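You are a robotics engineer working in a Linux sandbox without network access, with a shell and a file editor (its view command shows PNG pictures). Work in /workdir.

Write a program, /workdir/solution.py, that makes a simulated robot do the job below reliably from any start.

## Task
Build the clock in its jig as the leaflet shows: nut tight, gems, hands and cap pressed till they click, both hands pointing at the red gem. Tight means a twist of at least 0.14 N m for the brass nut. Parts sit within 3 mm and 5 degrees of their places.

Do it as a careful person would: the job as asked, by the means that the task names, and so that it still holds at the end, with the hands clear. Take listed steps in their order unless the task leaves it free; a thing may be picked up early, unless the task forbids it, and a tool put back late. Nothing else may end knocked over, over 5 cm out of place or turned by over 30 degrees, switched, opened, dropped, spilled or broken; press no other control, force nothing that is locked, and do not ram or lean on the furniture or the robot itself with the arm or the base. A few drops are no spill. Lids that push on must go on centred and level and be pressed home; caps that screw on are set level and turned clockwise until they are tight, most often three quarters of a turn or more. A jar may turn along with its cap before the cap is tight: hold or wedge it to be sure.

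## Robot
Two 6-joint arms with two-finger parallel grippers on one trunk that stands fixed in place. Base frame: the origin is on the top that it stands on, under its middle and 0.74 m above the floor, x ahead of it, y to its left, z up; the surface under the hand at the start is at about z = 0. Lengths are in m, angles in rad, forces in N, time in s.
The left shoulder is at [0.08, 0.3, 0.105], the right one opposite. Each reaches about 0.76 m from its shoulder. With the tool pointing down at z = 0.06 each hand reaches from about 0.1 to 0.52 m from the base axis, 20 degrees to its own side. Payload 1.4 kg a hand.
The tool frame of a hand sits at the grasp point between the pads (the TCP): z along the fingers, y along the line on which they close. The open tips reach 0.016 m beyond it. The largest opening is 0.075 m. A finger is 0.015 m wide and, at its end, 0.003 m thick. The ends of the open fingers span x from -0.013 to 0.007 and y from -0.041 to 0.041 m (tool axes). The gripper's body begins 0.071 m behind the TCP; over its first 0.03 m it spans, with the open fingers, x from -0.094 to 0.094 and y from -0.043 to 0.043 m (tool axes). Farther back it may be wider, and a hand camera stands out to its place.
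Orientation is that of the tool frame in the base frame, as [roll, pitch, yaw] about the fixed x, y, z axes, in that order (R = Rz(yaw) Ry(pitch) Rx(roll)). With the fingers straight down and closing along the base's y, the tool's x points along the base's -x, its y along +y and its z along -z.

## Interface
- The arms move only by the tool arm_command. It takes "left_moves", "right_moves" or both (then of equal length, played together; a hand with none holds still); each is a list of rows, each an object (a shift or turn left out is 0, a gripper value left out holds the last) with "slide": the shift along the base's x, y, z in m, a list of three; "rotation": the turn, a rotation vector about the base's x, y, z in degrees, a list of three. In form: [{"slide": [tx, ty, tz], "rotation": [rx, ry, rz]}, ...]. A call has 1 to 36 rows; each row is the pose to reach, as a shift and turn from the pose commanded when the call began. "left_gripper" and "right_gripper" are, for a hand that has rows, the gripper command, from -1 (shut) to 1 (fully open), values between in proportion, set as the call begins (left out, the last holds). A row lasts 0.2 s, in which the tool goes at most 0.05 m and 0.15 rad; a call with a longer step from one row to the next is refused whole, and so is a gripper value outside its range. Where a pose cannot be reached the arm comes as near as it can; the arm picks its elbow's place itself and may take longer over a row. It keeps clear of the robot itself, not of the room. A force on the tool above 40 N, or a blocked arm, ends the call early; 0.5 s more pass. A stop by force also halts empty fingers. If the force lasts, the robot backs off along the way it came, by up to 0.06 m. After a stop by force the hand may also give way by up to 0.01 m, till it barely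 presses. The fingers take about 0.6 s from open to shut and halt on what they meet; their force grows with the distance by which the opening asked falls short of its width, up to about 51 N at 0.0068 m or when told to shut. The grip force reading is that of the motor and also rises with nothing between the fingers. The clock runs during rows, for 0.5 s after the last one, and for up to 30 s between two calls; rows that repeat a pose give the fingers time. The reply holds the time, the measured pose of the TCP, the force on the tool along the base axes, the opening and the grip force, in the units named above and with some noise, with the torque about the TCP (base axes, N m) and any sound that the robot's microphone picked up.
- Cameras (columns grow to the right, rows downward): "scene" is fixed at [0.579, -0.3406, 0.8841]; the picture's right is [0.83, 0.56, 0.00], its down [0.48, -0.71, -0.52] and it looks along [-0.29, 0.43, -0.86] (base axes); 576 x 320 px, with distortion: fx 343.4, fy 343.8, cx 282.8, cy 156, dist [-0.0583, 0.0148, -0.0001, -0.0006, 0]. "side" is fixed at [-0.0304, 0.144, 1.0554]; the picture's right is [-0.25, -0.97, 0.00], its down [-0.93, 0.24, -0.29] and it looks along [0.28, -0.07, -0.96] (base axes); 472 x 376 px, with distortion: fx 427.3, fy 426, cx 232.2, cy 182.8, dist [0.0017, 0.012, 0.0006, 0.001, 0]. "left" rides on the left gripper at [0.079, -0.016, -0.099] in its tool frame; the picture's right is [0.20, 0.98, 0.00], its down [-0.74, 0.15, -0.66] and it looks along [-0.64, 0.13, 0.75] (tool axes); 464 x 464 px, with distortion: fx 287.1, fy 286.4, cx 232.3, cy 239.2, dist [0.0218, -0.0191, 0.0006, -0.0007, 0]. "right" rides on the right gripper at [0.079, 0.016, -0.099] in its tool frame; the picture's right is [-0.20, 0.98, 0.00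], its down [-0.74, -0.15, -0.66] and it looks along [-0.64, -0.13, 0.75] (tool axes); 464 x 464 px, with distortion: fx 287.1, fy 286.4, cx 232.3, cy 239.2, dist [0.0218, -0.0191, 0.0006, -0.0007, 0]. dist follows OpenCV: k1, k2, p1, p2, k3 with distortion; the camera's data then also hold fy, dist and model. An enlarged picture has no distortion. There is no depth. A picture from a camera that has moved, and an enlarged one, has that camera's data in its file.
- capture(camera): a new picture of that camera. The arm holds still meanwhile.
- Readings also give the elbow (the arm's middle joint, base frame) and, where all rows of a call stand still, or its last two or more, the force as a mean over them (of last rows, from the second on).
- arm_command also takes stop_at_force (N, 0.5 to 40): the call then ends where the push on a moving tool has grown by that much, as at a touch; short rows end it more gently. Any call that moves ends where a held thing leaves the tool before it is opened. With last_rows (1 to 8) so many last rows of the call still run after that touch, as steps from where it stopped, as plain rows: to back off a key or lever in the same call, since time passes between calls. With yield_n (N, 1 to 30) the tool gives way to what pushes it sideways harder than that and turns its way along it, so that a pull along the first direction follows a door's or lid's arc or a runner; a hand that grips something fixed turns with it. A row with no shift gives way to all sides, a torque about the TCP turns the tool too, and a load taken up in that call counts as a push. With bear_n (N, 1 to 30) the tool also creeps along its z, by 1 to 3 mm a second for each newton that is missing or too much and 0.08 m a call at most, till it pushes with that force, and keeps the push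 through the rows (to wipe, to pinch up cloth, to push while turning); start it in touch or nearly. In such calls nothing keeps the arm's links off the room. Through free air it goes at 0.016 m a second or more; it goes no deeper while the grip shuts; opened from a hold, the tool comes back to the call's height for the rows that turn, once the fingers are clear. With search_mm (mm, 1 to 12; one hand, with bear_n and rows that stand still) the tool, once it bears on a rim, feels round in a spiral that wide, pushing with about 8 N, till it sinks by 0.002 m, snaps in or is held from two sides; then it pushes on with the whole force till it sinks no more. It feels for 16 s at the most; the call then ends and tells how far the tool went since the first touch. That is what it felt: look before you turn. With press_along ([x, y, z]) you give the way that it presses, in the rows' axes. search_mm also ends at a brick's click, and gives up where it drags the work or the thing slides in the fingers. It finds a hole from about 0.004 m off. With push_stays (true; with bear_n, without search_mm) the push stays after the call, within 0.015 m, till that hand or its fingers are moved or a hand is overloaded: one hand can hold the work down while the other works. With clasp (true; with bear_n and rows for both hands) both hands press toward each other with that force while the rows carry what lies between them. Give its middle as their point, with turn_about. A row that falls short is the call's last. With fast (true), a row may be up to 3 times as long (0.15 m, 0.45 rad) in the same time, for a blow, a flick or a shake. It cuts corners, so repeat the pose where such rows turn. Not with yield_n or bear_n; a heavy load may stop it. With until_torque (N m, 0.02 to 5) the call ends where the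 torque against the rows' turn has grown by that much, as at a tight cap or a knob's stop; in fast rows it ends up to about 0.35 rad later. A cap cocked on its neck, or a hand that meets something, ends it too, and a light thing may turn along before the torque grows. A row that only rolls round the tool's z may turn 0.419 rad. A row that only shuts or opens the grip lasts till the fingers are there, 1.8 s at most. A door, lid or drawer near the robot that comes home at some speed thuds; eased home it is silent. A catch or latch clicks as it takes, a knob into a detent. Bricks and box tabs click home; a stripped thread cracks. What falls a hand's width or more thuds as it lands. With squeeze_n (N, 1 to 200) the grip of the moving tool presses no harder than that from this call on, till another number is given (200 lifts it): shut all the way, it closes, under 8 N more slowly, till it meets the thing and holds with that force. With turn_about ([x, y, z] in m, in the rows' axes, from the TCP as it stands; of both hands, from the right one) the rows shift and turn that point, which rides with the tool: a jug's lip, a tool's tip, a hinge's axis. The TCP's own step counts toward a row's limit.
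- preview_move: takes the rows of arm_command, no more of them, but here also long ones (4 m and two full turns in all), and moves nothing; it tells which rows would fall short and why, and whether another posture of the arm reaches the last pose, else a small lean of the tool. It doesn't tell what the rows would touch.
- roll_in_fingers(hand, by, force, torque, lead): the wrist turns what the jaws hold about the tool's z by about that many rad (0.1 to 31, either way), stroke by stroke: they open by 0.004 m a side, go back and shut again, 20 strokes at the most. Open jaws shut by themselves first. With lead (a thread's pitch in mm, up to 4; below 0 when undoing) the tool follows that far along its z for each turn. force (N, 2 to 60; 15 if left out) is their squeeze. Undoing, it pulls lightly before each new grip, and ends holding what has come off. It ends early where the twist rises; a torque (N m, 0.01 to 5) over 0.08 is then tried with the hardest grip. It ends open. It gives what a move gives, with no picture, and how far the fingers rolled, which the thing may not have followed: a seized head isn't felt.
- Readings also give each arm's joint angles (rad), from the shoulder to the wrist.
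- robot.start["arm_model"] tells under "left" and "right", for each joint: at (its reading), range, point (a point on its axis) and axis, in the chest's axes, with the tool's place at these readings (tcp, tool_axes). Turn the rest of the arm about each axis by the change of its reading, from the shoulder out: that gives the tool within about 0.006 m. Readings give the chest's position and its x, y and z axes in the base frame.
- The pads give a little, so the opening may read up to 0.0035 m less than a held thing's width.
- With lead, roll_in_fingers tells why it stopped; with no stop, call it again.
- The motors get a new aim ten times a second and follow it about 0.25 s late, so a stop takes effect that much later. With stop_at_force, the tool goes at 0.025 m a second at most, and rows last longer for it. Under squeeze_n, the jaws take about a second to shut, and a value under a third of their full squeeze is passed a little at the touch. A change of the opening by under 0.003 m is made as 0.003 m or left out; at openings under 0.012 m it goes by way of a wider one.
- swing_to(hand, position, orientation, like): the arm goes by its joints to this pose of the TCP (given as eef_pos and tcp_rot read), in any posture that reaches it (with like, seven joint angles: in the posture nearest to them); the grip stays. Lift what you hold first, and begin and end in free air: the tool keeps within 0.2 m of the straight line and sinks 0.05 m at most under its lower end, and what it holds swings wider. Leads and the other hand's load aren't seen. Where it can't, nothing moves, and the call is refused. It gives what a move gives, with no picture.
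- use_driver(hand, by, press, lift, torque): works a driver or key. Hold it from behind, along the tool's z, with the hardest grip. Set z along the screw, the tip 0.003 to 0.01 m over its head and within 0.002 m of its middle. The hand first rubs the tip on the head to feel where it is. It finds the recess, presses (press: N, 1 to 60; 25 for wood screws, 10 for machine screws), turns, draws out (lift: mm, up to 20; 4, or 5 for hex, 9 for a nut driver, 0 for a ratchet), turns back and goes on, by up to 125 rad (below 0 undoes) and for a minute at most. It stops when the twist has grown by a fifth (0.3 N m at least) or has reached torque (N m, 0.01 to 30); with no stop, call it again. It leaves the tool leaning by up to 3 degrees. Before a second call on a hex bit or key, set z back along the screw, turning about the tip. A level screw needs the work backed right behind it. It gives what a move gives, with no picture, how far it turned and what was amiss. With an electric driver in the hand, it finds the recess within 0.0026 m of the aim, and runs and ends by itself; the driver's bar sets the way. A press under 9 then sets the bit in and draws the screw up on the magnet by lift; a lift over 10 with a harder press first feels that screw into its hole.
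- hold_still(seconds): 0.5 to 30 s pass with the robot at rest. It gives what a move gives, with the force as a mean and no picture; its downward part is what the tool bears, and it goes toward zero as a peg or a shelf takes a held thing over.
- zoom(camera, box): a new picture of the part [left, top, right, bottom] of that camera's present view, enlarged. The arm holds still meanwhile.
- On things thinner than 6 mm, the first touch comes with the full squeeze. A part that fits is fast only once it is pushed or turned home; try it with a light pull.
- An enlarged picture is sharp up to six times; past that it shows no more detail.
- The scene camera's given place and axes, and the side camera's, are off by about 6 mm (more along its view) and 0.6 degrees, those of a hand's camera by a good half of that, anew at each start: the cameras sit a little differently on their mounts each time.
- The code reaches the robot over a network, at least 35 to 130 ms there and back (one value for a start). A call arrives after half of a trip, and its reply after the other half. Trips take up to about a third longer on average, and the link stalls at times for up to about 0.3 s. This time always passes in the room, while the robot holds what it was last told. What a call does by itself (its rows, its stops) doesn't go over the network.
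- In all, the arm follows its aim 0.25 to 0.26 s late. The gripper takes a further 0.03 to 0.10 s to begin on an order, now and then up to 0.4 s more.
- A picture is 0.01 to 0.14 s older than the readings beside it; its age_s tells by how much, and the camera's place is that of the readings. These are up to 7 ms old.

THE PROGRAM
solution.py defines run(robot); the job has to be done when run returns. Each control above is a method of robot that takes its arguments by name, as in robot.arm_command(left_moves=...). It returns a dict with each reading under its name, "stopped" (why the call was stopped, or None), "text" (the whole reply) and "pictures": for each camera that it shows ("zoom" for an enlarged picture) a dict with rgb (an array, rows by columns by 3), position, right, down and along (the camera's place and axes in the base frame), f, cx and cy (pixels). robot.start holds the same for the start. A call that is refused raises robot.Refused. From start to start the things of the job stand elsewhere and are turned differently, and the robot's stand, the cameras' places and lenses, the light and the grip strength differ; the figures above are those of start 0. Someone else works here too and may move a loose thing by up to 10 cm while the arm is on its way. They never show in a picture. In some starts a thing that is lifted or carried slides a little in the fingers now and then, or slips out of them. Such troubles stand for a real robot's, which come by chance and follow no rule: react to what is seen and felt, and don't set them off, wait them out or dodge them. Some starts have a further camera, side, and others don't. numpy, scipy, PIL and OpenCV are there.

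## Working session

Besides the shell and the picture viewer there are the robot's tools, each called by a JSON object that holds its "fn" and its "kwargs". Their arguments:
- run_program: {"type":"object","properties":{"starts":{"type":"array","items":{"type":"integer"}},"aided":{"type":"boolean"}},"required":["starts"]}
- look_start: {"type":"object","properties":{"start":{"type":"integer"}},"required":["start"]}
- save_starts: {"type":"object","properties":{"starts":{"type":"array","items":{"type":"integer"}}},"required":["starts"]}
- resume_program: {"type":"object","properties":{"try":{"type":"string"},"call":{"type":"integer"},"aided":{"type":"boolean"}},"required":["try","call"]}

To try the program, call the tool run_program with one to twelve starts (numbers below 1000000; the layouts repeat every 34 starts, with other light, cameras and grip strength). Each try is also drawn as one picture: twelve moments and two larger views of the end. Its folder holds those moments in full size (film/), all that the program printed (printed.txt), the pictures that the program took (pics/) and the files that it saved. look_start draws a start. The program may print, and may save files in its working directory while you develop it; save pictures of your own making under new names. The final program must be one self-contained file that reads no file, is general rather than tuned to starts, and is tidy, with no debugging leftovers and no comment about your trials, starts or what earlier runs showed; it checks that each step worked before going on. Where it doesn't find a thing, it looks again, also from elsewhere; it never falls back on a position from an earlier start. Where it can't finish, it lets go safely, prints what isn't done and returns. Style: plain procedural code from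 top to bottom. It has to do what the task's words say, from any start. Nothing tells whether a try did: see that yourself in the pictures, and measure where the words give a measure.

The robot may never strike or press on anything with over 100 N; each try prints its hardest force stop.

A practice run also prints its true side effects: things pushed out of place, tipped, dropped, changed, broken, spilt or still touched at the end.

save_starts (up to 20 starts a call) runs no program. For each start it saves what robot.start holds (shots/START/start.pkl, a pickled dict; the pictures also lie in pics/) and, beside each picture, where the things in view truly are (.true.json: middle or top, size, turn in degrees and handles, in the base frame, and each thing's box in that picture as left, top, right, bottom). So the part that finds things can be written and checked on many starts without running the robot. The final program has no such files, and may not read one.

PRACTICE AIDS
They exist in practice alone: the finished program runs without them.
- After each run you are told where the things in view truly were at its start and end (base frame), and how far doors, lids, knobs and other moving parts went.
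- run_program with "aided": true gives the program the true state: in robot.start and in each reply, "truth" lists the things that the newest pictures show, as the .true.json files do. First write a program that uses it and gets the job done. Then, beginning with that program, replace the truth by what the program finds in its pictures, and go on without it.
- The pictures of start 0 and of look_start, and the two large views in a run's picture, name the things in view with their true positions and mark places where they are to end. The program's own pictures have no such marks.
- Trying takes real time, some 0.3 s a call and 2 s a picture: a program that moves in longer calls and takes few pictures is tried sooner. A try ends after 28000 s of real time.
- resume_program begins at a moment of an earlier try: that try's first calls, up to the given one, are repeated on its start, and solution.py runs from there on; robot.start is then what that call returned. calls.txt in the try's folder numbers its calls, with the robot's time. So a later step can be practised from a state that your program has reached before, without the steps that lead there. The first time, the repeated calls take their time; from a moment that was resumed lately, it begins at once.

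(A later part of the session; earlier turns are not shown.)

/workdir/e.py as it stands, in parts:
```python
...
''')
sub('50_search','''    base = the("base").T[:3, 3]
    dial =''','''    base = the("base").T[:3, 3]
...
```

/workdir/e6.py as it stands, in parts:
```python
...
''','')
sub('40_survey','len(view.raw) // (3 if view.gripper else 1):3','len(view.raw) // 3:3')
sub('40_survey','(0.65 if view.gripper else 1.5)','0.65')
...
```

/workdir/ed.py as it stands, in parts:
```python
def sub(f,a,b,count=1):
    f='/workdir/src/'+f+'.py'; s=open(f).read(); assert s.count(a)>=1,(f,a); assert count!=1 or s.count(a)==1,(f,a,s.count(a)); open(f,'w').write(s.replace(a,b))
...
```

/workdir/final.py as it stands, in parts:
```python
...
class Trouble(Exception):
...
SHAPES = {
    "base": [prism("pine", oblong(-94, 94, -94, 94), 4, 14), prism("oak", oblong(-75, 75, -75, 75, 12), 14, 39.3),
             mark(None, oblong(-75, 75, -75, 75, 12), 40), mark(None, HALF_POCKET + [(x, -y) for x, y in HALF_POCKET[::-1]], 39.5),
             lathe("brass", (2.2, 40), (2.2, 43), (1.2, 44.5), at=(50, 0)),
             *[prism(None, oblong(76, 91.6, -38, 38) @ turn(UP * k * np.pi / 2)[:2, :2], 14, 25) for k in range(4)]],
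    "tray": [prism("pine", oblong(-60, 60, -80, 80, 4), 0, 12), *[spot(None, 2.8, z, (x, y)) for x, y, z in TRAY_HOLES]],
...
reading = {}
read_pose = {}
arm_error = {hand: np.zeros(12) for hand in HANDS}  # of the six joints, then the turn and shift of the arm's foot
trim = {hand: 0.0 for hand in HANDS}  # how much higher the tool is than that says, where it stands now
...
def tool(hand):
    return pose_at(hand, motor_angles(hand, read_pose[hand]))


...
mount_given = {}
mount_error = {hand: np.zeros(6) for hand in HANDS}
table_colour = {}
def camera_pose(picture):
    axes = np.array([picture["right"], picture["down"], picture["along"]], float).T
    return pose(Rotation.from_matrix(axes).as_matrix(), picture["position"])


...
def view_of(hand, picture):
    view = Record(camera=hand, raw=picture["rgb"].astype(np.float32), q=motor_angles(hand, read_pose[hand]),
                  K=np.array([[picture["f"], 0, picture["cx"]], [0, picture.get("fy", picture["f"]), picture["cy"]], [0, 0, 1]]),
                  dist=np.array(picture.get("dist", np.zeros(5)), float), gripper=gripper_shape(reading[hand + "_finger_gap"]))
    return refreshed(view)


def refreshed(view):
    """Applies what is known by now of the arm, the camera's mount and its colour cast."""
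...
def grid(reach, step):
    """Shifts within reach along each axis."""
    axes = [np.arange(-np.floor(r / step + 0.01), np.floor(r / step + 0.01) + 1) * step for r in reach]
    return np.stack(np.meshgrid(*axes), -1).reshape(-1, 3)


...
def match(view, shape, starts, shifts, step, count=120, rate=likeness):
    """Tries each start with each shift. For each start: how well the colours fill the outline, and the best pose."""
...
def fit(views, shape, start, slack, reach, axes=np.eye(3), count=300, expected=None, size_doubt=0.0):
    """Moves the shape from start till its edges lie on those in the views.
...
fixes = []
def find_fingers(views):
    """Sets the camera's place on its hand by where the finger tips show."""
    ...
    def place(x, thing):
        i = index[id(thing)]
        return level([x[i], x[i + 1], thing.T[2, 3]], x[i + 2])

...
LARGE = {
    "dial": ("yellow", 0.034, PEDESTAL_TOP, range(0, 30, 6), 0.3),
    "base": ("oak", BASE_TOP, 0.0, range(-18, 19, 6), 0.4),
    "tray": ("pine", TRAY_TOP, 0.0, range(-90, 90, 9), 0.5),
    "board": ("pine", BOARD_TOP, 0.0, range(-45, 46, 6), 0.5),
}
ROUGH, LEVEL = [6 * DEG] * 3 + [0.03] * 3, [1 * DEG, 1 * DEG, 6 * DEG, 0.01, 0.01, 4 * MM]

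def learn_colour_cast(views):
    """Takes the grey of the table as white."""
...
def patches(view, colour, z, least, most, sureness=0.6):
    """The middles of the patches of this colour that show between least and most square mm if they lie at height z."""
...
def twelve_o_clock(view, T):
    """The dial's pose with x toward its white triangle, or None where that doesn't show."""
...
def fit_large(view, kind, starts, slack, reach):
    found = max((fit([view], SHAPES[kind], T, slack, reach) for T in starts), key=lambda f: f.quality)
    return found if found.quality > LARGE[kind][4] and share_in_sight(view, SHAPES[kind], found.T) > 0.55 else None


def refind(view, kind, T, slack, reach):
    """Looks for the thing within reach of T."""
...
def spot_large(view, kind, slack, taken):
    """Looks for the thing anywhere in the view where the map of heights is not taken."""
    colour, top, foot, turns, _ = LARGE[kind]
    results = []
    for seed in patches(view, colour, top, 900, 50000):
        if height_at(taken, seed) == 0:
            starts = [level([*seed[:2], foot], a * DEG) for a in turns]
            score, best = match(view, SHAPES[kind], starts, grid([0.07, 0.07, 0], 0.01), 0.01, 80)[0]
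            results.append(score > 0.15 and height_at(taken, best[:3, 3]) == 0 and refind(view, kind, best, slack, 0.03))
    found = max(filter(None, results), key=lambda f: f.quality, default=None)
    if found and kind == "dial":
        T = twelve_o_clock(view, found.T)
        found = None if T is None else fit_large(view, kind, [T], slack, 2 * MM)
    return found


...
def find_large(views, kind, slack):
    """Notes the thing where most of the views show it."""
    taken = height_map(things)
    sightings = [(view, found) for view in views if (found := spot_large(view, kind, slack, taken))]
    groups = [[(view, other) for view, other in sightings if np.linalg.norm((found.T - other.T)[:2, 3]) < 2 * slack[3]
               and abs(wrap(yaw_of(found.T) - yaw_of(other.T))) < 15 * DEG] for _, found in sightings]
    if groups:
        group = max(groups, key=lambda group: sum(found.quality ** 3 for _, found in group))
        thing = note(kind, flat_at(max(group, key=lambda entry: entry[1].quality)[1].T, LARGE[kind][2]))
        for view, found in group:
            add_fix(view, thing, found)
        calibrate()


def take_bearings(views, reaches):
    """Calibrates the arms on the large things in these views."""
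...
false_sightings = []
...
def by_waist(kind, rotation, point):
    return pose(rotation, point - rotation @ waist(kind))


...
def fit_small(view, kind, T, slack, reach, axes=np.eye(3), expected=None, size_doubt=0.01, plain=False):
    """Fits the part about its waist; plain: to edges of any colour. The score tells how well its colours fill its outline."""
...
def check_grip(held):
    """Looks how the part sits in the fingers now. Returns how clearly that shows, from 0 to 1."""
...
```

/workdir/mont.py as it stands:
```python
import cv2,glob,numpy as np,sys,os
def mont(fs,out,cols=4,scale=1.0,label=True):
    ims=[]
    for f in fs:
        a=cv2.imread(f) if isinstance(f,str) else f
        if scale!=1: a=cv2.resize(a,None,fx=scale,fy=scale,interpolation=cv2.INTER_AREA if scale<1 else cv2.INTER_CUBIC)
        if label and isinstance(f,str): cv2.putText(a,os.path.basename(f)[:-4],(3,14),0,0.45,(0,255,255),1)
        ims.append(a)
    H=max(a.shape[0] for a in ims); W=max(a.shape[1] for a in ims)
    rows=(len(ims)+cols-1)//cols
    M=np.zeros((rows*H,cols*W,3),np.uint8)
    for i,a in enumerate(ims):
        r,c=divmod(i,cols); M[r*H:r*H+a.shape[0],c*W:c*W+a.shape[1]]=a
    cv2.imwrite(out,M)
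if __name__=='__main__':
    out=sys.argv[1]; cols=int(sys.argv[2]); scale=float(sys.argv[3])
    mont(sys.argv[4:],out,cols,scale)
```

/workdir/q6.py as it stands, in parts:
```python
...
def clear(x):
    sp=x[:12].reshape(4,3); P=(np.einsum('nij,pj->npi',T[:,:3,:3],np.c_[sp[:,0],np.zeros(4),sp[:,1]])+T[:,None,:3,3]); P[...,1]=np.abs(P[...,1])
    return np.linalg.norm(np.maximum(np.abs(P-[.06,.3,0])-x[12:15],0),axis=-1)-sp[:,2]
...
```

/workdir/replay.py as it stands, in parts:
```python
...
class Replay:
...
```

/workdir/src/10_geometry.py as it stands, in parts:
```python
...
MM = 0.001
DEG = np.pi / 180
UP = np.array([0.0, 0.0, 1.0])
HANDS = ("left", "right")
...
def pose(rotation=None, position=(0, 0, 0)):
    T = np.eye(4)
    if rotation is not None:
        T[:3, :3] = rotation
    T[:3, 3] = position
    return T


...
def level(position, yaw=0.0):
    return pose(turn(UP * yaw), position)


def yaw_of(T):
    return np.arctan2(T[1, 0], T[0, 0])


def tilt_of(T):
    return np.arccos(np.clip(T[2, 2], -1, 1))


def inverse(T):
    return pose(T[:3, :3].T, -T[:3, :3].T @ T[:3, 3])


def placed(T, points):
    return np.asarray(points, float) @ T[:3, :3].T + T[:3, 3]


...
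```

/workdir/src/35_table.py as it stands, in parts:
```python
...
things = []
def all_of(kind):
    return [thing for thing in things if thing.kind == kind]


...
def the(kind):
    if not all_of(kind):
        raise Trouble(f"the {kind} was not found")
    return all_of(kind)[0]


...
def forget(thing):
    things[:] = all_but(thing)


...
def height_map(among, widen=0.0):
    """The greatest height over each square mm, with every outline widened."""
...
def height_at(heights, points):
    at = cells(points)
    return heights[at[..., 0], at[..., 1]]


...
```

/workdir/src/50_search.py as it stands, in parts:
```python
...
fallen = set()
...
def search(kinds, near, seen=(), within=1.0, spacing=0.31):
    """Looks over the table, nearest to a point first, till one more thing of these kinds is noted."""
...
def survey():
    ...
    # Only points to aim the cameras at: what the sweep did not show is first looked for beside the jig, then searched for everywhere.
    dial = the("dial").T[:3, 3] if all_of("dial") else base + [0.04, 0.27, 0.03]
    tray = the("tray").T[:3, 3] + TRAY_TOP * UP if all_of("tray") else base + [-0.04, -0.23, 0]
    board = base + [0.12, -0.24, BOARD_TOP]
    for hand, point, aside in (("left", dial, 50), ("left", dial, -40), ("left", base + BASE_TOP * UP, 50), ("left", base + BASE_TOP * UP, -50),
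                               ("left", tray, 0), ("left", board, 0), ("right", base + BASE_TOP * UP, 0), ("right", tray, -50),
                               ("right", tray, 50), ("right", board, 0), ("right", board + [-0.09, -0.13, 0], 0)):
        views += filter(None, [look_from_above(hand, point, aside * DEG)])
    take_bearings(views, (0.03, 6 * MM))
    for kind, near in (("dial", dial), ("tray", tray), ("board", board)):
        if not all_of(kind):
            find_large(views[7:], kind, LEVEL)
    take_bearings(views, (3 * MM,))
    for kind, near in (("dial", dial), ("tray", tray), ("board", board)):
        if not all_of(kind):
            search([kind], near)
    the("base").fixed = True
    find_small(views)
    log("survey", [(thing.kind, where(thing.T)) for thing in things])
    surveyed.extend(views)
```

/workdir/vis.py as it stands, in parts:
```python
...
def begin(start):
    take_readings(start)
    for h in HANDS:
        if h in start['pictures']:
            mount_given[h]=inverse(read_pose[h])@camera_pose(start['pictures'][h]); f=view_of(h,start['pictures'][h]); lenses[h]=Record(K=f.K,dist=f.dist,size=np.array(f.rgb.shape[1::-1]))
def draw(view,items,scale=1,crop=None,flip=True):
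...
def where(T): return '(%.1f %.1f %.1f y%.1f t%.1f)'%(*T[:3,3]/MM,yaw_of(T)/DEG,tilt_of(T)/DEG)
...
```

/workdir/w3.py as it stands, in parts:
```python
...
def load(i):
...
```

```bash
cd /workdir; sed -n 75,301p src/30_vision.py
```

```text
    tone = tone.astype(np.float32)
    return np.clip((tone - cv2.morphologyEx(tone, cv2.MORPH_OPEN, np.ones(window, np.uint8)) - 0.08) / 0.25, 0, 1)


def likeness(rgb, colour, window=(1, 99)):
    """From 0 to 1: how well each pixel has this colour. Pale and black also have to stand out within the window."""
    if colour == "pale":
        return standing_out(np.log(rgb.min(-1) + 0.05), window)
    hue, spread, faint, full, vivid, dark, bright = COLOURS[colour]
    h, s, v = np.moveaxis(cv2.cvtColor(np.ascontiguousarray(rgb, np.float32), cv2.COLOR_RGB2HSV), -1, 0)
    v = np.log(np.maximum(v, 0.01))
    margins = [(spread - np.abs((h - hue + 180) % 360 - 180)) / 6, (s - faint) / (full - faint) - 0.5, (vivid - s) / 0.12,
               (v - float(np.log(dark + 0.002))) / 0.5, (float(np.log(bright)) - v) / 0.5]
    return np.clip(np.min(margins, axis=0) + 0.5, 0, 1) * (standing_out(-v, window) if colour == "black" else 1)


def contrast(rgb, colour):
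    """From 0 to 1: how much paler, or else darker, each pixel is than those right round it. Soft shadows don't count."""
    tone = np.log(rgb.min(-1) + 0.05) if colour == "pale" else -np.log(rgb.max(-1) + 0.05)
    return np.clip(0.5 + (tone - cv2.GaussianBlur(tone, (0, 0), 4)) / 0.15, 0, 1)


def blocked(eye, points, solids, margin=0.0, reach=1.0):
    """Which of the lines of sight from the eye to the points meet one of the solids."""
    hit = np.zeros(len(points), bool)
    for piece in solids:
        if piece.planes is not None:
            rate = (points - eye) @ piece.planes[:, :3].T + 1e-15
            crossing = (margin - piece.planes[:, 3] - piece.planes[:, :3] @ eye) / rate
            hit |= np.where(rate < 0, crossing, 0).max(1) < np.minimum(np.where(rate > 0, crossing, 9).min(1), reach)
    return hit


def in_sight(view, points, margin=0.7 * MM):
    pixels = project(view, points)
    seen = np.all((pixels > 2) & (pixels < np.array(view.rgb.shape[1::-1]) - 3), axis=1)
    if view.gripper:
        back = inverse(view.tool)
        seen[seen] = ~blocked(placed(back, view.eye), placed(back, points[seen]), view.gripper, margin)
    return seen


# ---------------------------------------------------------------- fitting a shape to a picture

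def outline_of(view, shape, T, count=300):
    """Points on the edges of the shape that face the camera, with their outward normals in the picture and colours."""
    eye = placed(inverse(T), view.eye)
    loops = []
    for piece in shape:
        corners = piece.points
        if piece.planes is not None:
            corners = corners[cv2.convexHull(project(view, placed(T, corners)).astype(np.float32), clockwise=True, returnPoints=False)[:, 0]]
        elif eye[2] < corners[0, 2]:
            continue
        corners = np.r_[corners, corners[:1]]
        loops.append((piece, corners, np.r_[0, np.cumsum(np.linalg.norm(np.diff(corners, axis=0), axis=1))]))
    spacing = max(sum(way[-1] for _, _, way in loops) / count, 1.5 * pixel_size(view, T[:3, 3]))
    points, normals, colours = [], [], []
    for piece, corners, way in loops:
        at = np.arange(min(spacing, way[-1]) / 2, way[-1], spacing)
        here, ahead = (np.stack([np.interp(s, way, c) for c in corners.T], 1) for s in (at, at + 0.01 * MM))
        others = [other for other in shape if other is not piece]
        free = ~blocked(eye, here, others, -0.1 * MM)
        if piece.colour:
            free &= ~blocked(eye, here, [other for other in others if other.colour == piece.colour and piece.planes is not None], 0.1 * MM, 9)
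        along = unit(project(view, placed(T, ahead[free])) - project(view, placed(T, here[free])))
        points.append(placed(T, here[free]))
        normals.append(along[:, ::-1] * [-1, 1])
        colours += [piece.colour or ""] * free.sum()
    return np.concatenate(points), np.concatenate(normals), np.array(colours)


def grid(reach, step):
    """Shifts within reach along each axis."""
    axes = [np.arange(-np.floor(r / step + 0.01), np.floor(r / step + 0.01) + 1) * step for r in reach]
    return np.stack(np.meshgrid(*axes), -1).reshape(-1, 3)


def open_pixels(view):
    """1 where the picture shows something other than the gripper."""
    mask = np.ones(view.rgb.shape[:2], np.uint8)
    for piece in view.gripper:
        cv2.fillConvexPoly(mask, cv2.convexHull(project(view, placed(view.tool, piece.points)).round().astype(np.int32)), 0)
    return cv2.erode(mask, np.ones((5, 5), np.uint8))


def match(view, shape, starts, shifts, step, count=120, rate=likeness):
    """Tries each start with each shift. For each start: how well the colours fill the outline, and the best pose."""
    width = max(0.7 * step / pixel_size(view, starts[0][:3, 3]), 1.0)
    visible = open_pixels(view).astype(np.float32)
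    maps = {colour: cv2.GaussianBlur(rate(view.rgb, colour), (0, 0), 0.5 * width) for colour in {piece.colour for piece in shape} - {None}}
    found = []
    for T in starts:
        points, normals, colours = outline_of(view, shape, T, count)
        total, seen = 0.0, 0.0
        for colour in set(colours) - {""}:
            pixels = project(view, points[colours == colour] + shifts[:, None]).astype(np.float32)
            across = (normals[colours == colour] * width).astype(np.float32)
            inner, outer, shown = (cv2.remap(image, at, None, cv2.INTER_LINEAR) for image, at in
                                   ((maps[colour], pixels - across), (maps[colour], pixels + across), (visible, pixels)))
            total, seen = total + np.sum((inner - outer) * shown, axis=1), seen + shown.sum(1)
        score = total / np.maximum(seen, 0.6 * np.sum(colours != "") + 1e-9)
        found.append((score.max(), shifted(T, shifts[score.argmax()])))
    return sorted(found, key=lambda entry: -entry[0])


def seek_edges(view, pixels, normals, colours, reach):
    """How far along each normal the picture's edge lies, within reach, and from 0 to 1 how clear it is."""
    step = max(reach / 8, 0.5)
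    half, side = max(int(round(0.9 / step)), 1), 6
    offsets = np.arange(-int(reach / step) - 1 - side, int(reach / step) + 2 + side) * step
    lines = pixels[:, None] + normals[:, None] * offsets[:, None]
    rgb = np.mean([sample(view, lines + k * step * normals[:, None, ::-1] * [-1, 1]) for k in (-1, 0, 1)], axis=0)
    tone = np.log(rgb + 0.12)
    tone -= 0.6 * tone.mean(-1, keepdims=True)
    score = np.linalg.norm(np.roll(tone, half, 1) - np.roll(tone, -half, 1), axis=-1)[:, side:-side]
    weight = np.full(score.shape, 0.7)
    for colour in set(colours) - {""}:
        like = likeness(rgb[colours == colour], colour)
        fall = np.mean([np.roll(like, k, 1) - np.roll(like, -k, 1) for k in range(half, side + 1)], axis=0)[:, side:-side]
        weight[colours == colour] = np.clip(0.15 + 1.7 * fall, 0.02, 1)
    offsets, rows = offsets[side:-side], np.arange(len(score))
    peaks = (score[:, 1:-1] >= score[:, :-2]) & (score[:, 1:-1] >= score[:, 2:])
    strength = (score / (score + 0.08) * weight)[:, 1:-1] * peaks
    best = np.argmax(strength * np.exp(-0.7 * (offsets[1:-1] / reach) ** 2), axis=1)
    before, peak, after = (score[rows, best + i] for i in range(3))
    fraction = np.clip(0.5 * (after - before) / (2 * peak - before - after + 1e-9), -0.5, 0.5)
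    return offsets[best + 1] + fraction * step, np.clip(1.6 * strength[rows, best], 0, 1)


def fit(views, shape, start, slack, reach, axes=np.eye(3), count=300, expected=None, size_doubt=0.0):
    """Moves the shape from start till its edges lie on those in the views.

    slack: how far (rad and m, about and along the axes) it may lie from the expected pose, or else from start.
    reach: how far edges are sought at first. The result's quality runs from 0 to 1.
    """
    prior = np.eye(8)  # the last two unknowns are how much blur swells all outlines, and how much larger the thing looks than it is
    prior[:6, :6] = np.kron(np.eye(2), axes.T) / np.asarray(slack)[:, None]
    T = start
    for scale in (1, 1, 0.6, 0.4, 0.25, 0.15, 0.1, 0.1):
        rows, misses, weights, spans = [], [], [], []
        for view in views:
            points, normals, colours = outline_of(view, shape, T, count)
            seen = in_sight(view, points)
            if seen.sum() < 8:
                continue
            points, normals, colours = points[seen], normals[seen], colours[seen]
            pixels = project(view, points)
            size = pixel_size(view, T[:3, 3])
            span = max(scale * reach / size, 1.5, 0.6 * MM / size)
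            miss, clear = seek_edges(view, pixels, normals, colours, span)
            slope = np.stack([np.sum((project(view, points + 1e-5 * e) - pixels) * normals, 1) for e in np.eye(3)], 1) / 1e-5
            noise = max(0.7, 0.12 * MM / size)
            arms = points - T[:3, 3]
            swell = np.full(len(slope), max(0.2, 0.1 * MM / size))
            rows.append(np.c_[np.cross(arms, slope), slope, swell, size_doubt * np.sum(arms * slope, axis=1)] / noise)
            misses.append(miss / noise)
            weights.append(clear)
            spans.append(np.full(len(miss), span / noise))
        if not rows:
            return Record(T=start, quality=0.0, knowledge=np.zeros((6, 6)))
        rows, misses, weights, spans = (np.concatenate(part) for part in (rows, misses, weights, spans))
        move, pull = np.zeros(8), prior.T @ prior @ np.r_[difference(start if expected is None else expected, T), 0, 0]
        for _ in range(4):
            trust = weights / (1 + ((misses - rows @ move) / (0.35 * spans)) ** 2)
            knowledge = rows.T @ (rows * trust[:, None])
            move = np.linalg.solve(knowledge + prior.T @ prior, rows.T @ (trust * misses) + pull)
        T = nudged(T, move)
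    return Record(T=T, quality=float(np.mean(trust)), knowledge=knowledge[:6, :6])


# ---------------------------------------------------------------- calibration

fixes = []


def find_fingers(views):
    """Sets the camera's place on its hand by where the finger tips show."""
    shifts = []
    for view in views:
        tips, T, bare = view.gripper[:2], view.tool, Record(**{**vars(view), "gripper": []})
        start = match(bare, tips, [T], grid([0.010, 0.010, 0.020], 2 * MM) @ view.T[:3, :3].T, 2 * MM)[0][1]
        found = fit([bare], tips, start, [1e-4] * 3 + [0.01] * 3, 2.5 * MM)
        if found.quality > 0.45:
            shifts.append((inverse(found.T) @ T)[:3, 3])
    if not shifts:
        raise Trouble(f"the {views[0].camera} camera does not show the fingers")
    mount_error[views[0].camera][3:] += np.median(shifts, axis=0)


def add_fix(view, thing, found):
    """Keeps where a view showed a thing that lies level at a known height."""
    spread = [0.2 * DEG] * 3 + [1 * MM + 0.003 * np.linalg.norm(found.T[:3, 3] - view.eye)] * 3
    covariance = 6 * np.linalg.inv(found.knowledge + np.eye(6)) + np.diag(spread) ** 2
    fixes.append(Record(hand=view.camera, q=view.q, thing=thing,
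                        seen=inverse(view.T) @ found.T, weight=np.linalg.inv(np.linalg.cholesky(covariance))))


def calibrate():
    """Finds the errors of the arms and the tilts of their cameras with which all fixes agree, and where the things then lie."""
    seen = list({id(fix.thing): fix.thing for fix in fixes}.values())
    index = {id(thing): 30 + 3 * i for i, thing in enumerate(seen)}
    likely = np.tile(np.r_[[2.5 * DEG] * 6, [0.8 * DEG] * 2, 0.1 * DEG, [4 * MM] * 3, [0.3 * DEG] * 3], 2)

    def place(x, thing):
        i = index[id(thing)]
        return level([x[i], x[i + 1], thing.T[2, 3]], x[i + 2])

    def misses(x):
        errors = {hand: x[15 * i:15 * i + 15] for i, hand in enumerate(HANDS)}
        feet = {hand: foot_of(hand, errors[hand][:12]) for hand in HANDS}
        mounts = {hand: pose(turn(errors[hand][12:]), mount_error[hand][3:]) @ mount_given[hand] for hand in HANDS}
        shown = np.array([feet[fix.hand] @ forward(fix.q + errors[fix.hand][:6]) @ mounts[fix.hand] @ fix.seen for fix in fixes])
        meant = np.array([place(x, fix.thing) for fix in fixes])
        apart = np.c_[turn_of(shown[:, :3, :3] @ meant[:, :3, :3].transpose(0, 2, 1)), (shown - meant)[:, :3, 3]]
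        return np.concatenate([x[:30] / likely] + [fix.weight @ d for fix, d in zip(fixes, apart)])

    if not fixes:
        return
    x = np.concatenate([np.r_[arm_error[hand], mount_error[hand][:3]] for hand in HANDS] + [[*thing.T[:2, 3], yaw_of(thing.T)] for thing in seen])
    for loss in ("soft_l1", "cauchy"):
        x = least_squares(misses, x, loss=loss, f_scale=2.0, x_scale=0.01, max_nfev=15, ftol=1e-4).x
    for i, hand in enumerate(HANDS):
        arm_error[hand], mount_error[hand][:3] = x[15 * i:15 * i + 12], x[15 * i + 12:15 * i + 15]
    for thing in seen:
        thing.T = place(x, thing)
    return misses(x)[30:].reshape(-1, 6)
```

{"fn": "save_starts", "kwargs": {"starts": [150,151,152,153,154,155,156,157,158,159,160,161]}}

```text
shots/150: start.pkl, pics/000_scene.true.json, pics/000_right.true.json, pics/000_left.true.json, pics/000_side.true.json
shots/151: start.pkl, pics/000_scene.true.json, pics/000_right.true.json, pics/000_left.true.json, pics/000_side.true.json
shots/152: start.pkl, pics/000_scene.true.json, pics/000_right.true.json, pics/000_left.true.json, pics/000_side.true.json
shots/153: start.pkl, pics/000_scene.true.json, pics/000_right.true.json, pics/000_left.true.json, pics/000_side.true.json
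shots/154: start.pkl, pics/000_scene.true.json, pics/000_right.true.json, pics/000_left.true.json, pics/000_side.true.json
shots/155: start.pkl, pics/000_scene.true.json, pics/000_right.true.json, pics/000_left.true.json, pics/000_side.true.json
shots/156: start.pkl, pics/000_scene.true.json, pics/000_right.true.json, pics/000_left.true.json, pics/000_side.true.json
shots/157: start.pkl, pics/000_scene.true.json, pics/000_right.true.json, pics/000_left.true.json, pics/000_side.true.json
shots/158: start.pkl, pics/000_scene.true.json, pics/000_right.true.json, pics/000_left.true.json, pics/000_side.true.json
shots/159: start.pkl, pics/000_scene.true.json, pics/000_right.true.json, pics/000_left.true.json, pics/000_side.true.json
shots/160: start.pkl, pics/000_scene.true.json, pics/000_right.true.json, pics/000_left.true.json, pics/000_side.true.json
shots/161: start.pkl, pics/000_scene.true.json, pics/000_right.true.json, pics/000_left.true.json, pics/000_side.true.json
```

```bash
cd /workdir; cat > raw.py <<'E'
# views of stripped runs, rebuilt from the pictures' camera data: from raw import *
from vis import *
import os
def pic(run,f):
    d=json.load(open(f[:-4]+'.json')); d['rgb']=cv2.imread(f)[:,:,::-1].copy(); return d
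def files(run): return sorted((int(os.path.basename(f).split('_')[0]),f) for f in glob.glob(f'/workdir/runs/{run}/pics/*.png') if not os.path.basename(f).startswith('000'))
def start_of(run):
    if os.path.exists(f'/workdir/runs/{run}/rec.pkl'): return pickle.load(open(f'/workdir/runs/{run}/rec.pkl','rb'))
    return pickle.load(open(f'/workdir/shots/{run.split("start")[1]}/start.pkl','rb'))
def reset(run):
    things.clear(); fixes.clear(); table_colour.clear(); false_sightings.clear(); fallen.clear()
    for h in HANDS: arm_error[h][:]=0; mount_error[h][:]=0; trim[h]=0
    begin(start_of(run))
def raw_view(run,n,gap=0.075,hand=None):
    f=dict(files(run))[n]; p=pic(run,f); h=hand or os.path.basename(f)[:-4].split('_')[1]
    C=camera_pose(p)
    if 'zoom' in f:
        assert hand
    read_pose[h]=C@inverse(mount_given[h]); reading[h+'_finger_gap']=gap
    return view_of(h,p)
def sweep(run):
    reset(run); fs=files(run); views=[]
    for part in (fs[:3],fs[3:7]):
        own=[raw_view(run,n) for n,_ in part]; views+=own
        learn_colour_cast(own); find_fingers([refreshed(v) for v in own])
    return [refreshed(v) for v in views]
E
cat > s3.py <<'E'
from raw import *
for run in sys.argv[1:]:
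    views=sweep(run); find_large(views,'base',ROUGH); views=[refreshed(v) for v in views]; taken=height_map(things); b=the('base').T[:3,3]
    out=[]
    for kind in ('tray','board'):
        for i,v in enumerate(views):
            f=spot_large(v,kind,ROUGH,taken)
            if f: out.append('%s%d(%.0f,%.0f,%.0f t%.0f)%.2f'%(kind[0].upper(),i,*(f.T[:3,3]-b)/MM,tilt_of(f.T)/DEG,f.quality))
    print(run,' '.join(out),flush=True)
E
time python3 s3.py 046_start159 046_start160 046_start150 046_start151; python3 -c "
import json,glob
for f in glob.glob('/workdir/shots/159/pics/*scene.true.json'):
    for t in json.load(open(f))['things']: print(t['name'],t['centre'],end='; ')"
```

```text
046_start159 T1(-18,-238,4 t3)0.64 T2(-28,-225,10 t4)0.65 T3(138,-211,-5 t4)0.69 T4(145,-219,-12 t3)0.68 B1(144,-252,23 t2)0.82
046_start160 T1(-32,-242,-7 t1)0.72 T2(-34,-237,-4 t1)0.69 T3(-34,-243,1 t2)0.64 B1(138,-265,-9 t1)0.79 B2(-48,-279,16 t2)0.60
046_start150 T1(-20,-219,5 t5)0.73 T2(-42,-216,1 t5)0.69 T3(-42,-244,-1 t2)0.64 B1(143,-253,7 t4)0.81 B2(-51,-257,16 t5)0.68 B3(-58,-257,25 t0)0.75
046_start151 T1(150,-299,-26 t1)0.63 T2(-52,-240,-1 t1)0.75 T3(-41,-236,0 t1)0.71 T4(-42,-235,-0 t1)0.79 B3(-45,-200,12 t1)0.77 B4(133,-277,1 t2)0.83
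clock movement [0.14, 0.49, 0.027]; rubber washer [0.428, 0.071, 0.02]; clock dial [0.417, 0.528, 0.032]; steel washer [0.43, 0.021, 0.019]; brass nut [0.431, -0.029, 0.022]; hour hand [0.489, 0.06, 0.022]; minute hand [0.492, -0.05, 0.022]; centre cap [0.439, -0.117, 0.014]; green gem [0.292, 0.015, 0.017]; pink gem [0.332, -0.025, 0.017]; blue gem [0.073, 0.059, 0.008]; green gem [0.197, -0.145, 0.008]; pink gem [0.252, -0.065, 0.017]; blue gem [0.38, 0.034, 0.008]; green gem [0.136, -0.063, 0.009]; pink gem [0.187, 0.087, 0.009]; 
real	0m19.037s
user	0m17.828s
sys	0m0.638s
```

```bash
cd /workdir; cat > s4.py <<'E'
from raw import *
run='046_start152'; sweep(run); hand='left'; kind='rubber washer'
V={}
def zv(n,gap):
    v=raw_view(run,n,gap,hand='left'); return v
# zoom axes equal the camera's
inside=None
for n in (101,106,117):
    v=zv(n,0.0215)
    if inside is None: inside=inverse(v.tool)@by_waist(kind,np.eye(3),placed(v.tool,[0,0,0.0115]))
    held=Record(hand=hand,thing=Record(kind=kind,T=None),inside=inside,error=np.zeros(3),slid=False,direct=True)
    import vis
    vis.close_up=lambda *a: v; vis.log=lambda *a: print(n,*[np.round(x,2) if not isinstance(x,str) else x for x in a])
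    vis.check_grip(held); inside=held.inside; print(tilt_of(held.thing.T)/DEG)
E
python3 s4.py; python3 - <<'E'
import glob,re,numpy as np
for kind in ('hour hand','minute hand','cap','nut'):
    z=[]
    for f in sorted(glob.glob('/workdir/runs/04[0125]_start*/log.txt')):
        L=open(f).read().split('\n'); last=None
        for l in L:
            if 'in hand '+kind in l: last=float(l.rsplit(',',1)[1].strip(' ]'))
            if ('touched at' in l or 'ring at' in l) and last: z.append(last); last=None
            if 'CHECKPOINT' in l: last=None
    print(kind,len(z),np.round([np.mean(z),np.std(z)],1),np.percentile(z,[0,10,25,50,75,90,100]).round(1))
E
for f in runs/0[34]*_start*/log.txt; do awk -v f=$f '/TROUBLE.*was found/{n++} /CHECKPOINT/{if(n)print f,n,"then",$0; n=0}' $f; done | head
```

```text
101 in hand rubber washer q 0.73 s 0.83 r[-1.0, -1.1, -0.0] s[-1.4, 0.2, -2.5] [-1.35  0.21  9.  ]
1.421100564019216
106 in hand rubber washer q 0.73 s 0.81 r[-0.0, -0.4, 0.1] s[0.2, -0.1, -0.2] [-1.16  0.15  8.78]
1.4246420708956988
117 in hand rubber washer q 0.36 s 0.71 r[-2.2, -16.3, 0.3] s[-5.9, -0.2, -5.9] [-6.47 -0.13  2.83]
15.664429024817558
hour hand 36 [13.5  1.4] [10.7 12.2 12.8 13.4 14.1 15.  18.4]
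minute hand 34 [13.9  1.5] [12.  12.4 12.6 13.6 14.6 16.1 18.9]
cap 35 [12.4  1.5] [ 9.7 11.1 11.5 12.3 12.8 14.2 17.7]
nut 38 [12.   1.5] [ 7.7 10.4 11.4 12.  12.8 13.9 16.2]
runs/034_start24/log.txt 3 then [774 2399s] CHECKPOINT movement
```

```bash
cd /workdir; cat > s5.py <<'E'
import glob,re,pickle,numpy as np,sys
from replay import Replay
from scipy.spatial.transform import Rotation as Ro
res={}
for d in sorted(glob.glob('/workdir/runs/04[0125]_start*')):
    R=Replay(d.split('/')[-1]); L=open(d+'/log.txt').read().split('\n')
    tr=lambda n,name:[t for t in R.calls[n-1][2].get('truth',[]) if name in t['name']]
    nuts=[t['centre'] for c in R.calls if isinstance(c[2],dict) for t in c[2].get('truth',[]) if t['name']=='clock dial' and abs(t['centre'][2]-0.042)<0.0006]
    if not nuts: continue
    shaft=np.mean(nuts,axis=0)
    for i,l in enumerate(L):
        if ' off [' in l and 'onto' in L[i+1] and 'in hand' in L[i-1]:
            kind=re.search(r'in hand (.*) q',L[i-1])[1]
            if 'gem' in kind or kind=='movement': continue
            n=int(l[1:].split()[0]); off=np.array(eval(re.search(r'\[[^\[]*\]',l[5:])[0])); t=tr(n,kind)
            if not t: continue
            true=(np.array(t[0]['centre'])-shaft)*1000
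            hand=R.calls[n-1][1]['camera']; rot=Ro.from_euler('xyz',R.calls[n-1][2][hand+'_tcp_rot']).as_matrix()
            ahead=-rot[:2,0]/np.linalg.norm(rot[:2,0]); side=np.array([-ahead[1],ahead[0]])
            ih=eval(L[i-1][L[i-1].rindex('['):])
            res.setdefault(kind,[]).append((np.hypot(*off[:2]),true[:2]@ahead,true[:2]@side,true[2]-off[2],ih[0],ih[2],*off[:2]))
for k,v in res.items():
    v=np.array(v); print(k,len(v),'mean',v.mean(0).round(1),'sd',v.std(0).round(1))
pickle.dump(res,open('s5.pkl','wb'))
E
python3 s5.py; python3 -c "
import pickle,numpy as np
r=pickle.load(open('/workdir/s5.pkl','rb'))
np.set_printoptions(precision=1,suppress=True,linewidth=200)
for k in ('rubber washer','steel washer'):
    v=np.array(r[k]); print(k,np.sort(v[:,3]))"
```

```text
Traceback (most recent call last):
  File "/workdir/s5.py", line 18, in <module>
    hand=R.calls[n-1][1]['camera']; rot=Ro.from_euler('xyz',R.calls[n-1][2][hand+'_tcp_rot']).as_matrix()
                                                            ~~~~~~~~~~~~~~~^^^^^^^^^^^^^^^^^
KeyError: 'left_tcp_rot'
Traceback (most recent call last):
  File "<string>", line 3, in <module>
    r=pickle.load(open('/workdir/s5.pkl','rb'))
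                  ~~~~^^^^^^^^^^^^^^^^^^^^^^^^
FileNotFoundError: [Errno 2] No such file or directory: '/workdir/s5.pkl'
```

```bash
cd /workdir; sed -i "s/^            hand=R.calls.*/            rot=np.eye(3)/" s5.py; python3 s5.py >/dev/null; python3 -c "
import pickle,numpy as np
r=pickle.load(open('/workdir/s5.pkl','rb'))
np.set_printoptions(precision=1,suppress=True,linewidth=200)
for k,z in (('rubber washer',-4),('steel washer',3),('nut',8),('hour hand',16),('minute hand',24),('cap',34)):
    v=np.array(r[k]); e=v[:,3]-z; print(k,len(e),'mean %.1f sd %.1f'%(e.mean(),e.std()),np.sort(e)[[0,1,2,-3,-2,-1]],'inhand z %.1f sd %.1f'%(v[:,5].mean(),v[:,5].std()),'corr',np.corrcoef(e,v[:,5])[0,1].round(2),np.corrcoef(e,v[:,4])[0,1].round(2))"
```

```text
rubber washer 27 mean -0.4 sd 0.6 [-1.7 -1.3 -1.1  0.4  0.5  0.6] inhand z 9.7 sd 1.3 corr 0.15 -0.22
steel washer 28 mean -0.8 sd 0.7 [-3.  -1.6 -1.6 -0.1  0.3  0.3] inhand z 8.0 sd 2.0 corr 0.12 -0.04
nut 27 mean -0.2 sd 0.6 [-1.7 -1.4 -0.8  0.4  0.5  0.9] inhand z 12.0 sd 1.4 corr -0.08 0.15
hour hand 27 mean -0.2 sd 0.6 [-1.1 -1.1 -1.   0.6  0.8  1.1] inhand z 13.4 sd 1.0 corr 0.07 0.03
minute hand 29 mean 0.2 sd 0.6 [-1.2 -1.  -0.9  0.9  1.   1. ] inhand z 13.6 sd 1.2 corr -0.13 -0.0
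cap 31 mean -0.9 sd 0.4 [-1.8 -1.7 -1.6 -0.4 -0.2  0.1] inhand z 12.4 sd 1.6 corr 0.5 0.3
```

```bash
cd /workdir; cat > s6.py <<'E'
from raw import *
import vis
run='046_start152'; views=sweep(run); fs=files(run)
for kind in ('base','tray','dial'): find_large([refreshed(v) for v in views],kind,ROUGH)
views+=[raw_view(run,n) for n,f in fs[7:18]]
take_bearings(views,(0.03,6*MM))
for kind in ('dial','tray','board'):
    if not all_of(kind): find_large(views[7:],kind,LEVEL)
take_bearings(views,(3*MM,)); print([(t.kind,where(t.T)) for t in things],arm_error['left'][:6]/DEG,mount_error['left'][3:]/MM)
base=the('base'); kind='rubber washer'
def host(n,gap):
    v=raw_view(run,n,gap); f=fit([v],SHAPES['base'],base.T,[0.7*DEG,0.7*DEG,2*DEG,4*MM,4*MM,2.5*MM],4*MM)
    m=fit([v],SHAPES['movement'],f.T@pose(None,20*MM*UP),[2*DEG]*3+[3*MM]*3,2*MM)
    print(n,'base',where(f.T),round(f.quality,2),'movement in base',where(inverse(f.T)@m.T),round(m.quality,2)); return v,f.T
host(86,0.022); v,B=host(105,0.0215)
z=raw_view(run,106,0.0215,'left'); W=fit_small(z,kind,by_waist(kind,np.eye(3),placed(z.tool,[-.001,0,0.009])),[1*DEG,3*DEG,1*DEG,1.5*MM,0.15*MM,2*MM],1.2*MM,z.tool[:3,:3])
inside=inverse(z.tool)@W.T; print('washer in base',where(inverse(B)@W.T),W.quality)
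z=raw_view(run,117,0.0215,'left'); print('then',where(inverse(B)@z.tool@inside))
v2,B2=host(120,0.033); print('by later look',where(inverse(B2)@z.tool@inside))
z6=raw_view(run,106,0.0215,'left')
mont([draw(z6,[(SHAPES['movement'],B@pose(None,20*MM*UP)),(SHAPES[kind],W.T)],flip=False),draw(z,[(SHAPES['movement'],B@pose(None,20*MM*UP)),(SHAPES[kind],z.tool@inside)],flip=False),draw(v,[(SHAPES['base'],B)],flip=False)],'v/a.png',3)
E
python3 s6.py
```

```text
[('base', '(337.9 173.6 0.0 y-1.6 t0.0)'), ('tray', '(287.0 -60.9 0.0 y-1.3 t0.0)'), ('dial', '(349.6 471.2 30.0 y-27.6 t0.0)'), ('board', '(449.3 -79.4 0.0 y-1.4 t0.0)')] [-1.38  1.   -0.27 -1.38 -0.65  0.65] [-2.93  2.99  4.57]
86 base (340.1 174.3 0.2 y-1.5 t0.7) 0.48 movement in base (-0.2 -1.8 18.8 y0.1 t1.6) 0.58
105 base (338.4 172.4 -0.8 y-1.7 t0.2) 0.53 movement in base (1.4 -1.1 19.4 y-0.2 t0.4) 0.52
washer in base (1.4 2.3 84.8 y1.2 t0.6) 0.730143493450965
then (2.6 -0.7 53.6 y1.6 t1.0)
120 base (338.8 173.5 -0.1 y-1.6 t0.1) 0.56 movement in base (1.5 -0.8 19.5 y0.0 t0.2) 0.43
by later look (2.3 -1.8 52.8 y1.5 t0.9)
```

View /workdir/v/a.png

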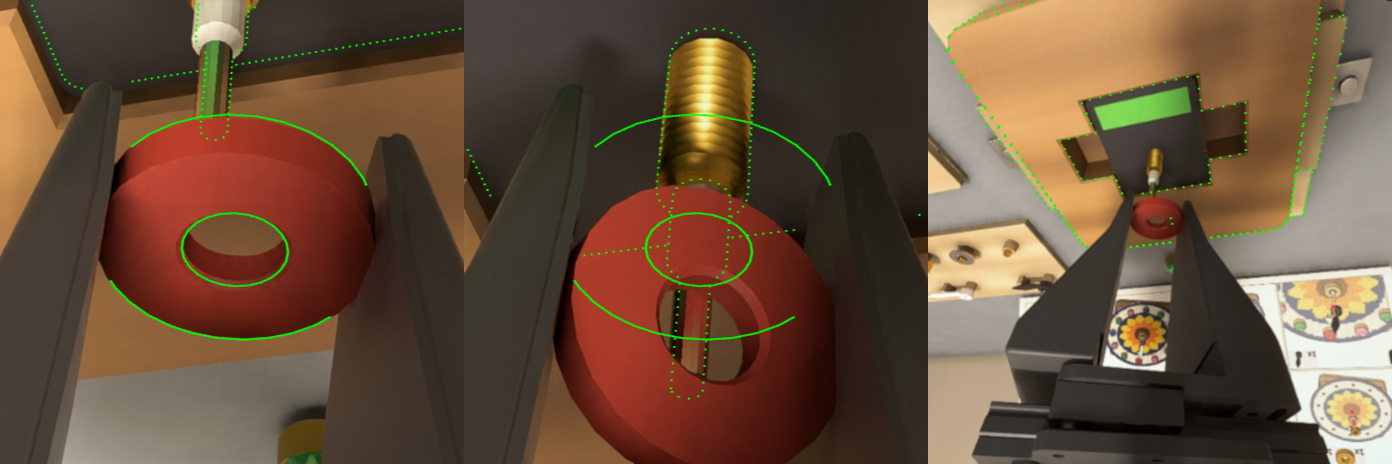

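```bash
cd /workdir; python3 - <<'E'
import glob,re,numpy as np
np.set_printoptions(precision=1,suppress=True,linewidth=200)
ent={'rubber washer':39,'steel washer':31,'nut':29}
for kind in ent:
    first=[];rings=[];last=[]
    for f in sorted(glob.glob('/workdir/runs/04[0125]_start*/log.txt')):
        L=open(f).read().split('\n'); cur=None
        for i,l in enumerate(L):
            m=re.search(r'in hand (.*) q',l)
            if m: cur=m[1]
            if cur==kind and ' onto ' in l:
                v=eval(l[l.rindex('['):]); first.append((np.hypot(*v[:2]),v[2]-ent[kind]))
                if ' ring [' in L[i+1]:
                    r=[eval(x[x.rindex('['):]) for x in L[i+1:i+5] if ' ring [' in x]; rings.append([np.hypot(*x[:2]) for x in r]+[r[0][2]-ent[kind]]); last.append(first[-1])
    first=np.array(first); rings=np.array([r for r in rings if len(r)==5])
    print(kind,len(first),'lateral',np.percentile(first[:,0],[50,75,90,100]),'height',np.percentile(first[:,1],[0,10,50,100]))
    print('  rings lateral max',rings[:,:4].max(0),'90%',np.percentile(rings[:,:4],90,axis=0),'h0',np.percentile(rings[:,4],[0,50,100]))
E
```

```text
rubber washer 48 lateral [1.2 2.  2.8 3.7] height [1.2 2.  3.3 5. ]
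  rings lateral max [1.7 1.4 1.4 1.6] 90% [1.6 1.2 1.1 1.1] h0 [-3.2 -1.7 -0.2]
steel washer 41 lateral [0.8 1.6 2.5 3.5] height [1.3 1.8 3.1 6. ]
  rings lateral max [2.4 1.5 1.5 1.7] 90% [1.2 1.1 1.1 1.2] h0 [-2.8 -1.8  0.4]
nut 37 lateral [0.7 1.4 2.2 4.3] height [-1.4  1.9  2.6  4.3]
  rings lateral max [1.5 1.6 1.8 1.9] 90% [1.  1.3 1.2 1. ] h0 [-3.3 -1.8 -0.1]
```

```bash
cd /workdir; cat ed.py; python3 - <<'E'
from ed import *
sub('40_survey','''ROUGH, LEVEL = ''','''PLATES = {"tray": "board", "board": "tray"}  # half hidden, each looks like the other
ROUGH, LEVEL = ''')
sub('40_survey','''    """Notes the thing where most of the views show it."""
    taken = height_map(things)
    sightings = [(view, found) for view in views if (found := spot_large(view, kind, slack, taken))]
''','''    """Notes the thing where most of the views show it, and none shows its look-alike more clearly."""
    taken = height_map(things)
    rivals = [rival for view in views if kind in PLATES and not all_of(PLATES[kind]) for rival in spot_large(view, PLATES[kind], slack, taken)]
    sightings = [(view, found) for view in views for found in spot_large(view, kind, slack, taken) if not any(
        rival.quality > found.quality and np.linalg.norm((rival.T - found.T)[:2, 3]) < 0.08 for rival in rivals)]
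''')
sub('40_survey','''    """Looks for the thing anywhere in the view where the map of heights is not taken."""
    colour, top, foot, turns, _ = LARGE[kind]
    results = []
    for seed in patches(view, colour, top, 900, 50000):
        if height_at(taken, seed) == 0:
            starts = [level([*seed[:2], foot], a * DEG) for a in turns]
            score, best = match(view, SHAPES[kind], starts, grid([0.07, 0.07, 0], 0.01), 0.01, 80)[0]
            results.append(score > 0.15 and height_at(taken, best[:3, 3]) == 0 and refind(view, kind, best, slack, 0.03))
    found = max(filter(None, results), key=lambda f: f.quality, default=None)
    if found and kind == "dial":
        T = twelve_o_clock(view, found.T)
        found = None if T is None else fit_large(view, kind, [T], slack, 2 * MM)
    return found
''','''    """The sightings of the thing anywhere in the view where the map of heights is not taken, the best one for each place."""
    colour, top, foot, turns, _ = LARGE[kind]
    results, sightings = [], []
    for seed in patches(view, colour, top, 900, 50000):
        if height_at(taken, seed) == 0:
            starts = [level([*seed[:2], foot], a * DEG) for a in turns]
            score, best = match(view, SHAPES[kind], starts, grid([0.07, 0.07, 0], 0.01), 0.01, 80)[0]
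            results.append(score > 0.15 and height_at(taken, best[:3, 3]) == 0 and refind(view, kind, best, slack, 0.03))
    for found in sorted(filter(None, results), key=lambda found: -found.quality):
        if all(np.linalg.norm((found.T - better.T)[:2, 3]) > 0.08 for better in sightings):
            sightings.append(found)
    if sightings and kind == "dial":
        T = twelve_o_clock(view, sightings[0].T)
        sightings = [] if T is None else [fit_large(view, kind, [T], slack, 2 * MM)]
    return list(filter(None, sightings))
''')
sub('50_search','''    take_bearings(views, (0.03, 6 * MM))
    for kind, near in (("dial", dial), ("tray", tray), ("board", board)):
        if not all_of(kind):
''','''    take_bearings(views, (0.03, 6 * MM))
    for seen_from_afar in all_of("tray"):
        forget(seen_from_afar)
    for kind in ("dial", "tray", "board"):
        if not all_of(kind):
''')
E
cat > s7.py <<'E'
# offline survey of the large things on recorded pictures, against the truth
from raw import *
for run in sys.argv[1:]:
  try:
    views=sweep(run); fs=files(run); t0=time.time()
    for kind in ('base','tray','dial'): find_large([refreshed(v) for v in views],kind,ROUGH)
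    b=the('base').T; rel=lambda t:'%s(%.0f,%.0f,%.0f)'%(t.kind[0].upper(),*(t.T-the('base').T)[:2,3]/MM,yaw_of(t.T)/DEG)
    first=[rel(t) for t in all_of('tray')]
    views+=[raw_view(run,n) for n,f in fs[7:18] if 'zoom' not in f]
    take_bearings(views,(0.03,6*MM))
    for t in all_of('tray'): forget(t)
    for kind in ('dial','tray','board'):
        if not all_of(kind): find_large(views[7:],kind,LEVEL)
    take_bearings(views,(3*MM,))
    q={k:sorted([round(f.quality,2) for v in views[7:] for f in spot_large(v,k,LEVEL,height_map([the('base')]))],reverse=True)[:5] for k in PLATES} if '159' in run else ''
    print(run,first,[rel(t) for t in things if t.kind in PLATES],len(fixes),q,'%.0fs'%(time.time()-t0),flush=True)
  except Exception as e: print(run,repr(e))
E
(python3 s7.py 046_start159 046_start15{0,1,2,3,4} > v/o1.txt &  python3 s7.py 046_start15{5,6,7,8} 046_start16{0,1} > v/o2.txt; wait); cat v/o1.txt v/o2.txt
```

```text
def sub(f,a,b,count=1):
    f='/workdir/src/'+f+'.py'; s=open(f).read(); assert s.count(a)>=1,(f,a); assert count!=1 or s.count(a)==1,(f,a,s.count(a)); open(f,'w').write(s.replace(a,b))
def swap(f,start,end,b):
    """replaces from `start` up to (not including) `end`"""
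    f='/workdir/src/'+f+'.py'; s=open(f).read(); i=s.index(start); j=s.index(end,i+1) if end else len(s); open(f,'w').write(s[:i]+b+s[j:])
046_start159 ['T(-38,-239,-1)'] ['B(128,-245,2)'] 15 {'tray': [0.64, 0.57], 'board': [0.88, 0.87, 0.85, 0.84, 0.84]} 20s
046_start150 [] ['B(109,-267,2)'] 14  19s
046_start151 ['T(-43,-235,0)'] ['B(122,-279,3)'] 17  20s
046_start152 ['T(-45,-235,-1)'] ['B(112,-253,-1)'] 15  21s
046_start153 ['T(-39,-237,1)'] ['B(120,-249,1)'] 16  20s
046_start154 [] ['B(100,-224,4)'] 16  20s
046_start155 ['T(-43,-233,-0)'] ['B(120,-249,0)'] 19  21s
046_start156 ['T(-121,-225,5)'] ['B(128,-252,-1)'] 17  18s
046_start157 ['T(-42,-236,1)'] ['B(120,-249,0)'] 17  19s
046_start158 ['T(-48,-233,1)'] ['B(125,-236,-1)'] 14  22s
046_start160 ['T(-37,-240,-6)'] ['B(121,-268,-3)'] 16  21s
046_start161 ['T(-50,-234,-2)'] ['B(107,-264,2)'] 17  18s
```

```bash
cd /workdir; cat > s8.py <<'E'
from raw import *
for run in sys.argv[1:]:
    views=sweep(run); fs=files(run)
    for kind in ('base','tray','dial'): find_large([refreshed(v) for v in views],kind,ROUGH)
    views+=[raw_view(run,n) for n,f in fs[7:18] if 'zoom' not in f]
    take_bearings(views,(0.03,6*MM)); b=the('base').T[:3,3]; taken=height_map([the('base')])
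    print(run,' '.join('%s%d(%.0f,%.0f,%.0f)%.2f'%(k[0].upper(),i,*(f.T[:3,3]-b)/MM,f.quality) for k in PLATES for i,v in enumerate(views) if i>6 for f in spot_large(v,k,LEVEL,taken)),flush=True)
E
(python3 s8.py 046_start15{1,2} > v/o1.txt &  python3 s8.py 046_start15{5,9} > v/o2.txt; wait); cat v/o1.txt v/o2.txt
```

```text
046_start151 T10(132,-259,-8)0.60 T11(-47,-234,-0)0.81 T11(146,-317,-15)0.59 T14(-47,-236,0)0.75 T15(-47,-235,-1)0.80 T17(126,-311,1)0.53 B10(130,-279,1)0.96 B11(-51,-196,18)0.83 B11(126,-276,3)0.74 B12(125,-277,3)0.91 B14(121,-278,3)0.75 B14(-57,-271,16)0.57 B15(-44,-280,15)0.91 B16(125,-281,3)0.87 B17(124,-280,1)0.88
046_start152 T10(-50,-236,-1)0.77 T11(-50,-234,0)0.73 T11(120,-285,-5)0.50 T17(116,-287,-6)0.56 B10(115,-253,1)0.92 B10(-49,-245,13)0.61 B11(-53,-193,16)0.84 B11(116,-251,2)0.54 B12(112,-254,4)0.90 B14(116,-253,0)0.77 B16(113,-253,1)0.71 B17(113,-256,1)0.77
046_start155 T10(127,-236,-14)0.75 T10(-44,-237,1)0.72 T11(-42,-236,1)0.66 T14(-44,-235,0)0.83 T15(-43,-235,-0)0.79 T17(130,-284,-13)0.64 B10(120,-248,4)0.91 B10(-40,-180,18)0.58 B11(-49,-192,14)0.73 B12(121,-249,4)0.76 B14(-47,-195,18)0.85 B14(119,-249,2)0.85 B15(-45,-276,18)0.91 B16(122,-249,2)0.87
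046_start159 T10(138,-228,-15)0.64 T17(131,-280,0)0.58 B11(125,-249,7)0.84 B12(125,-248,8)0.85 B14(131,-243,2)0.84 B15(130,-249,4)0.88 B16(129,-244,2)0.84 B17(129,-249,2)0.87
```

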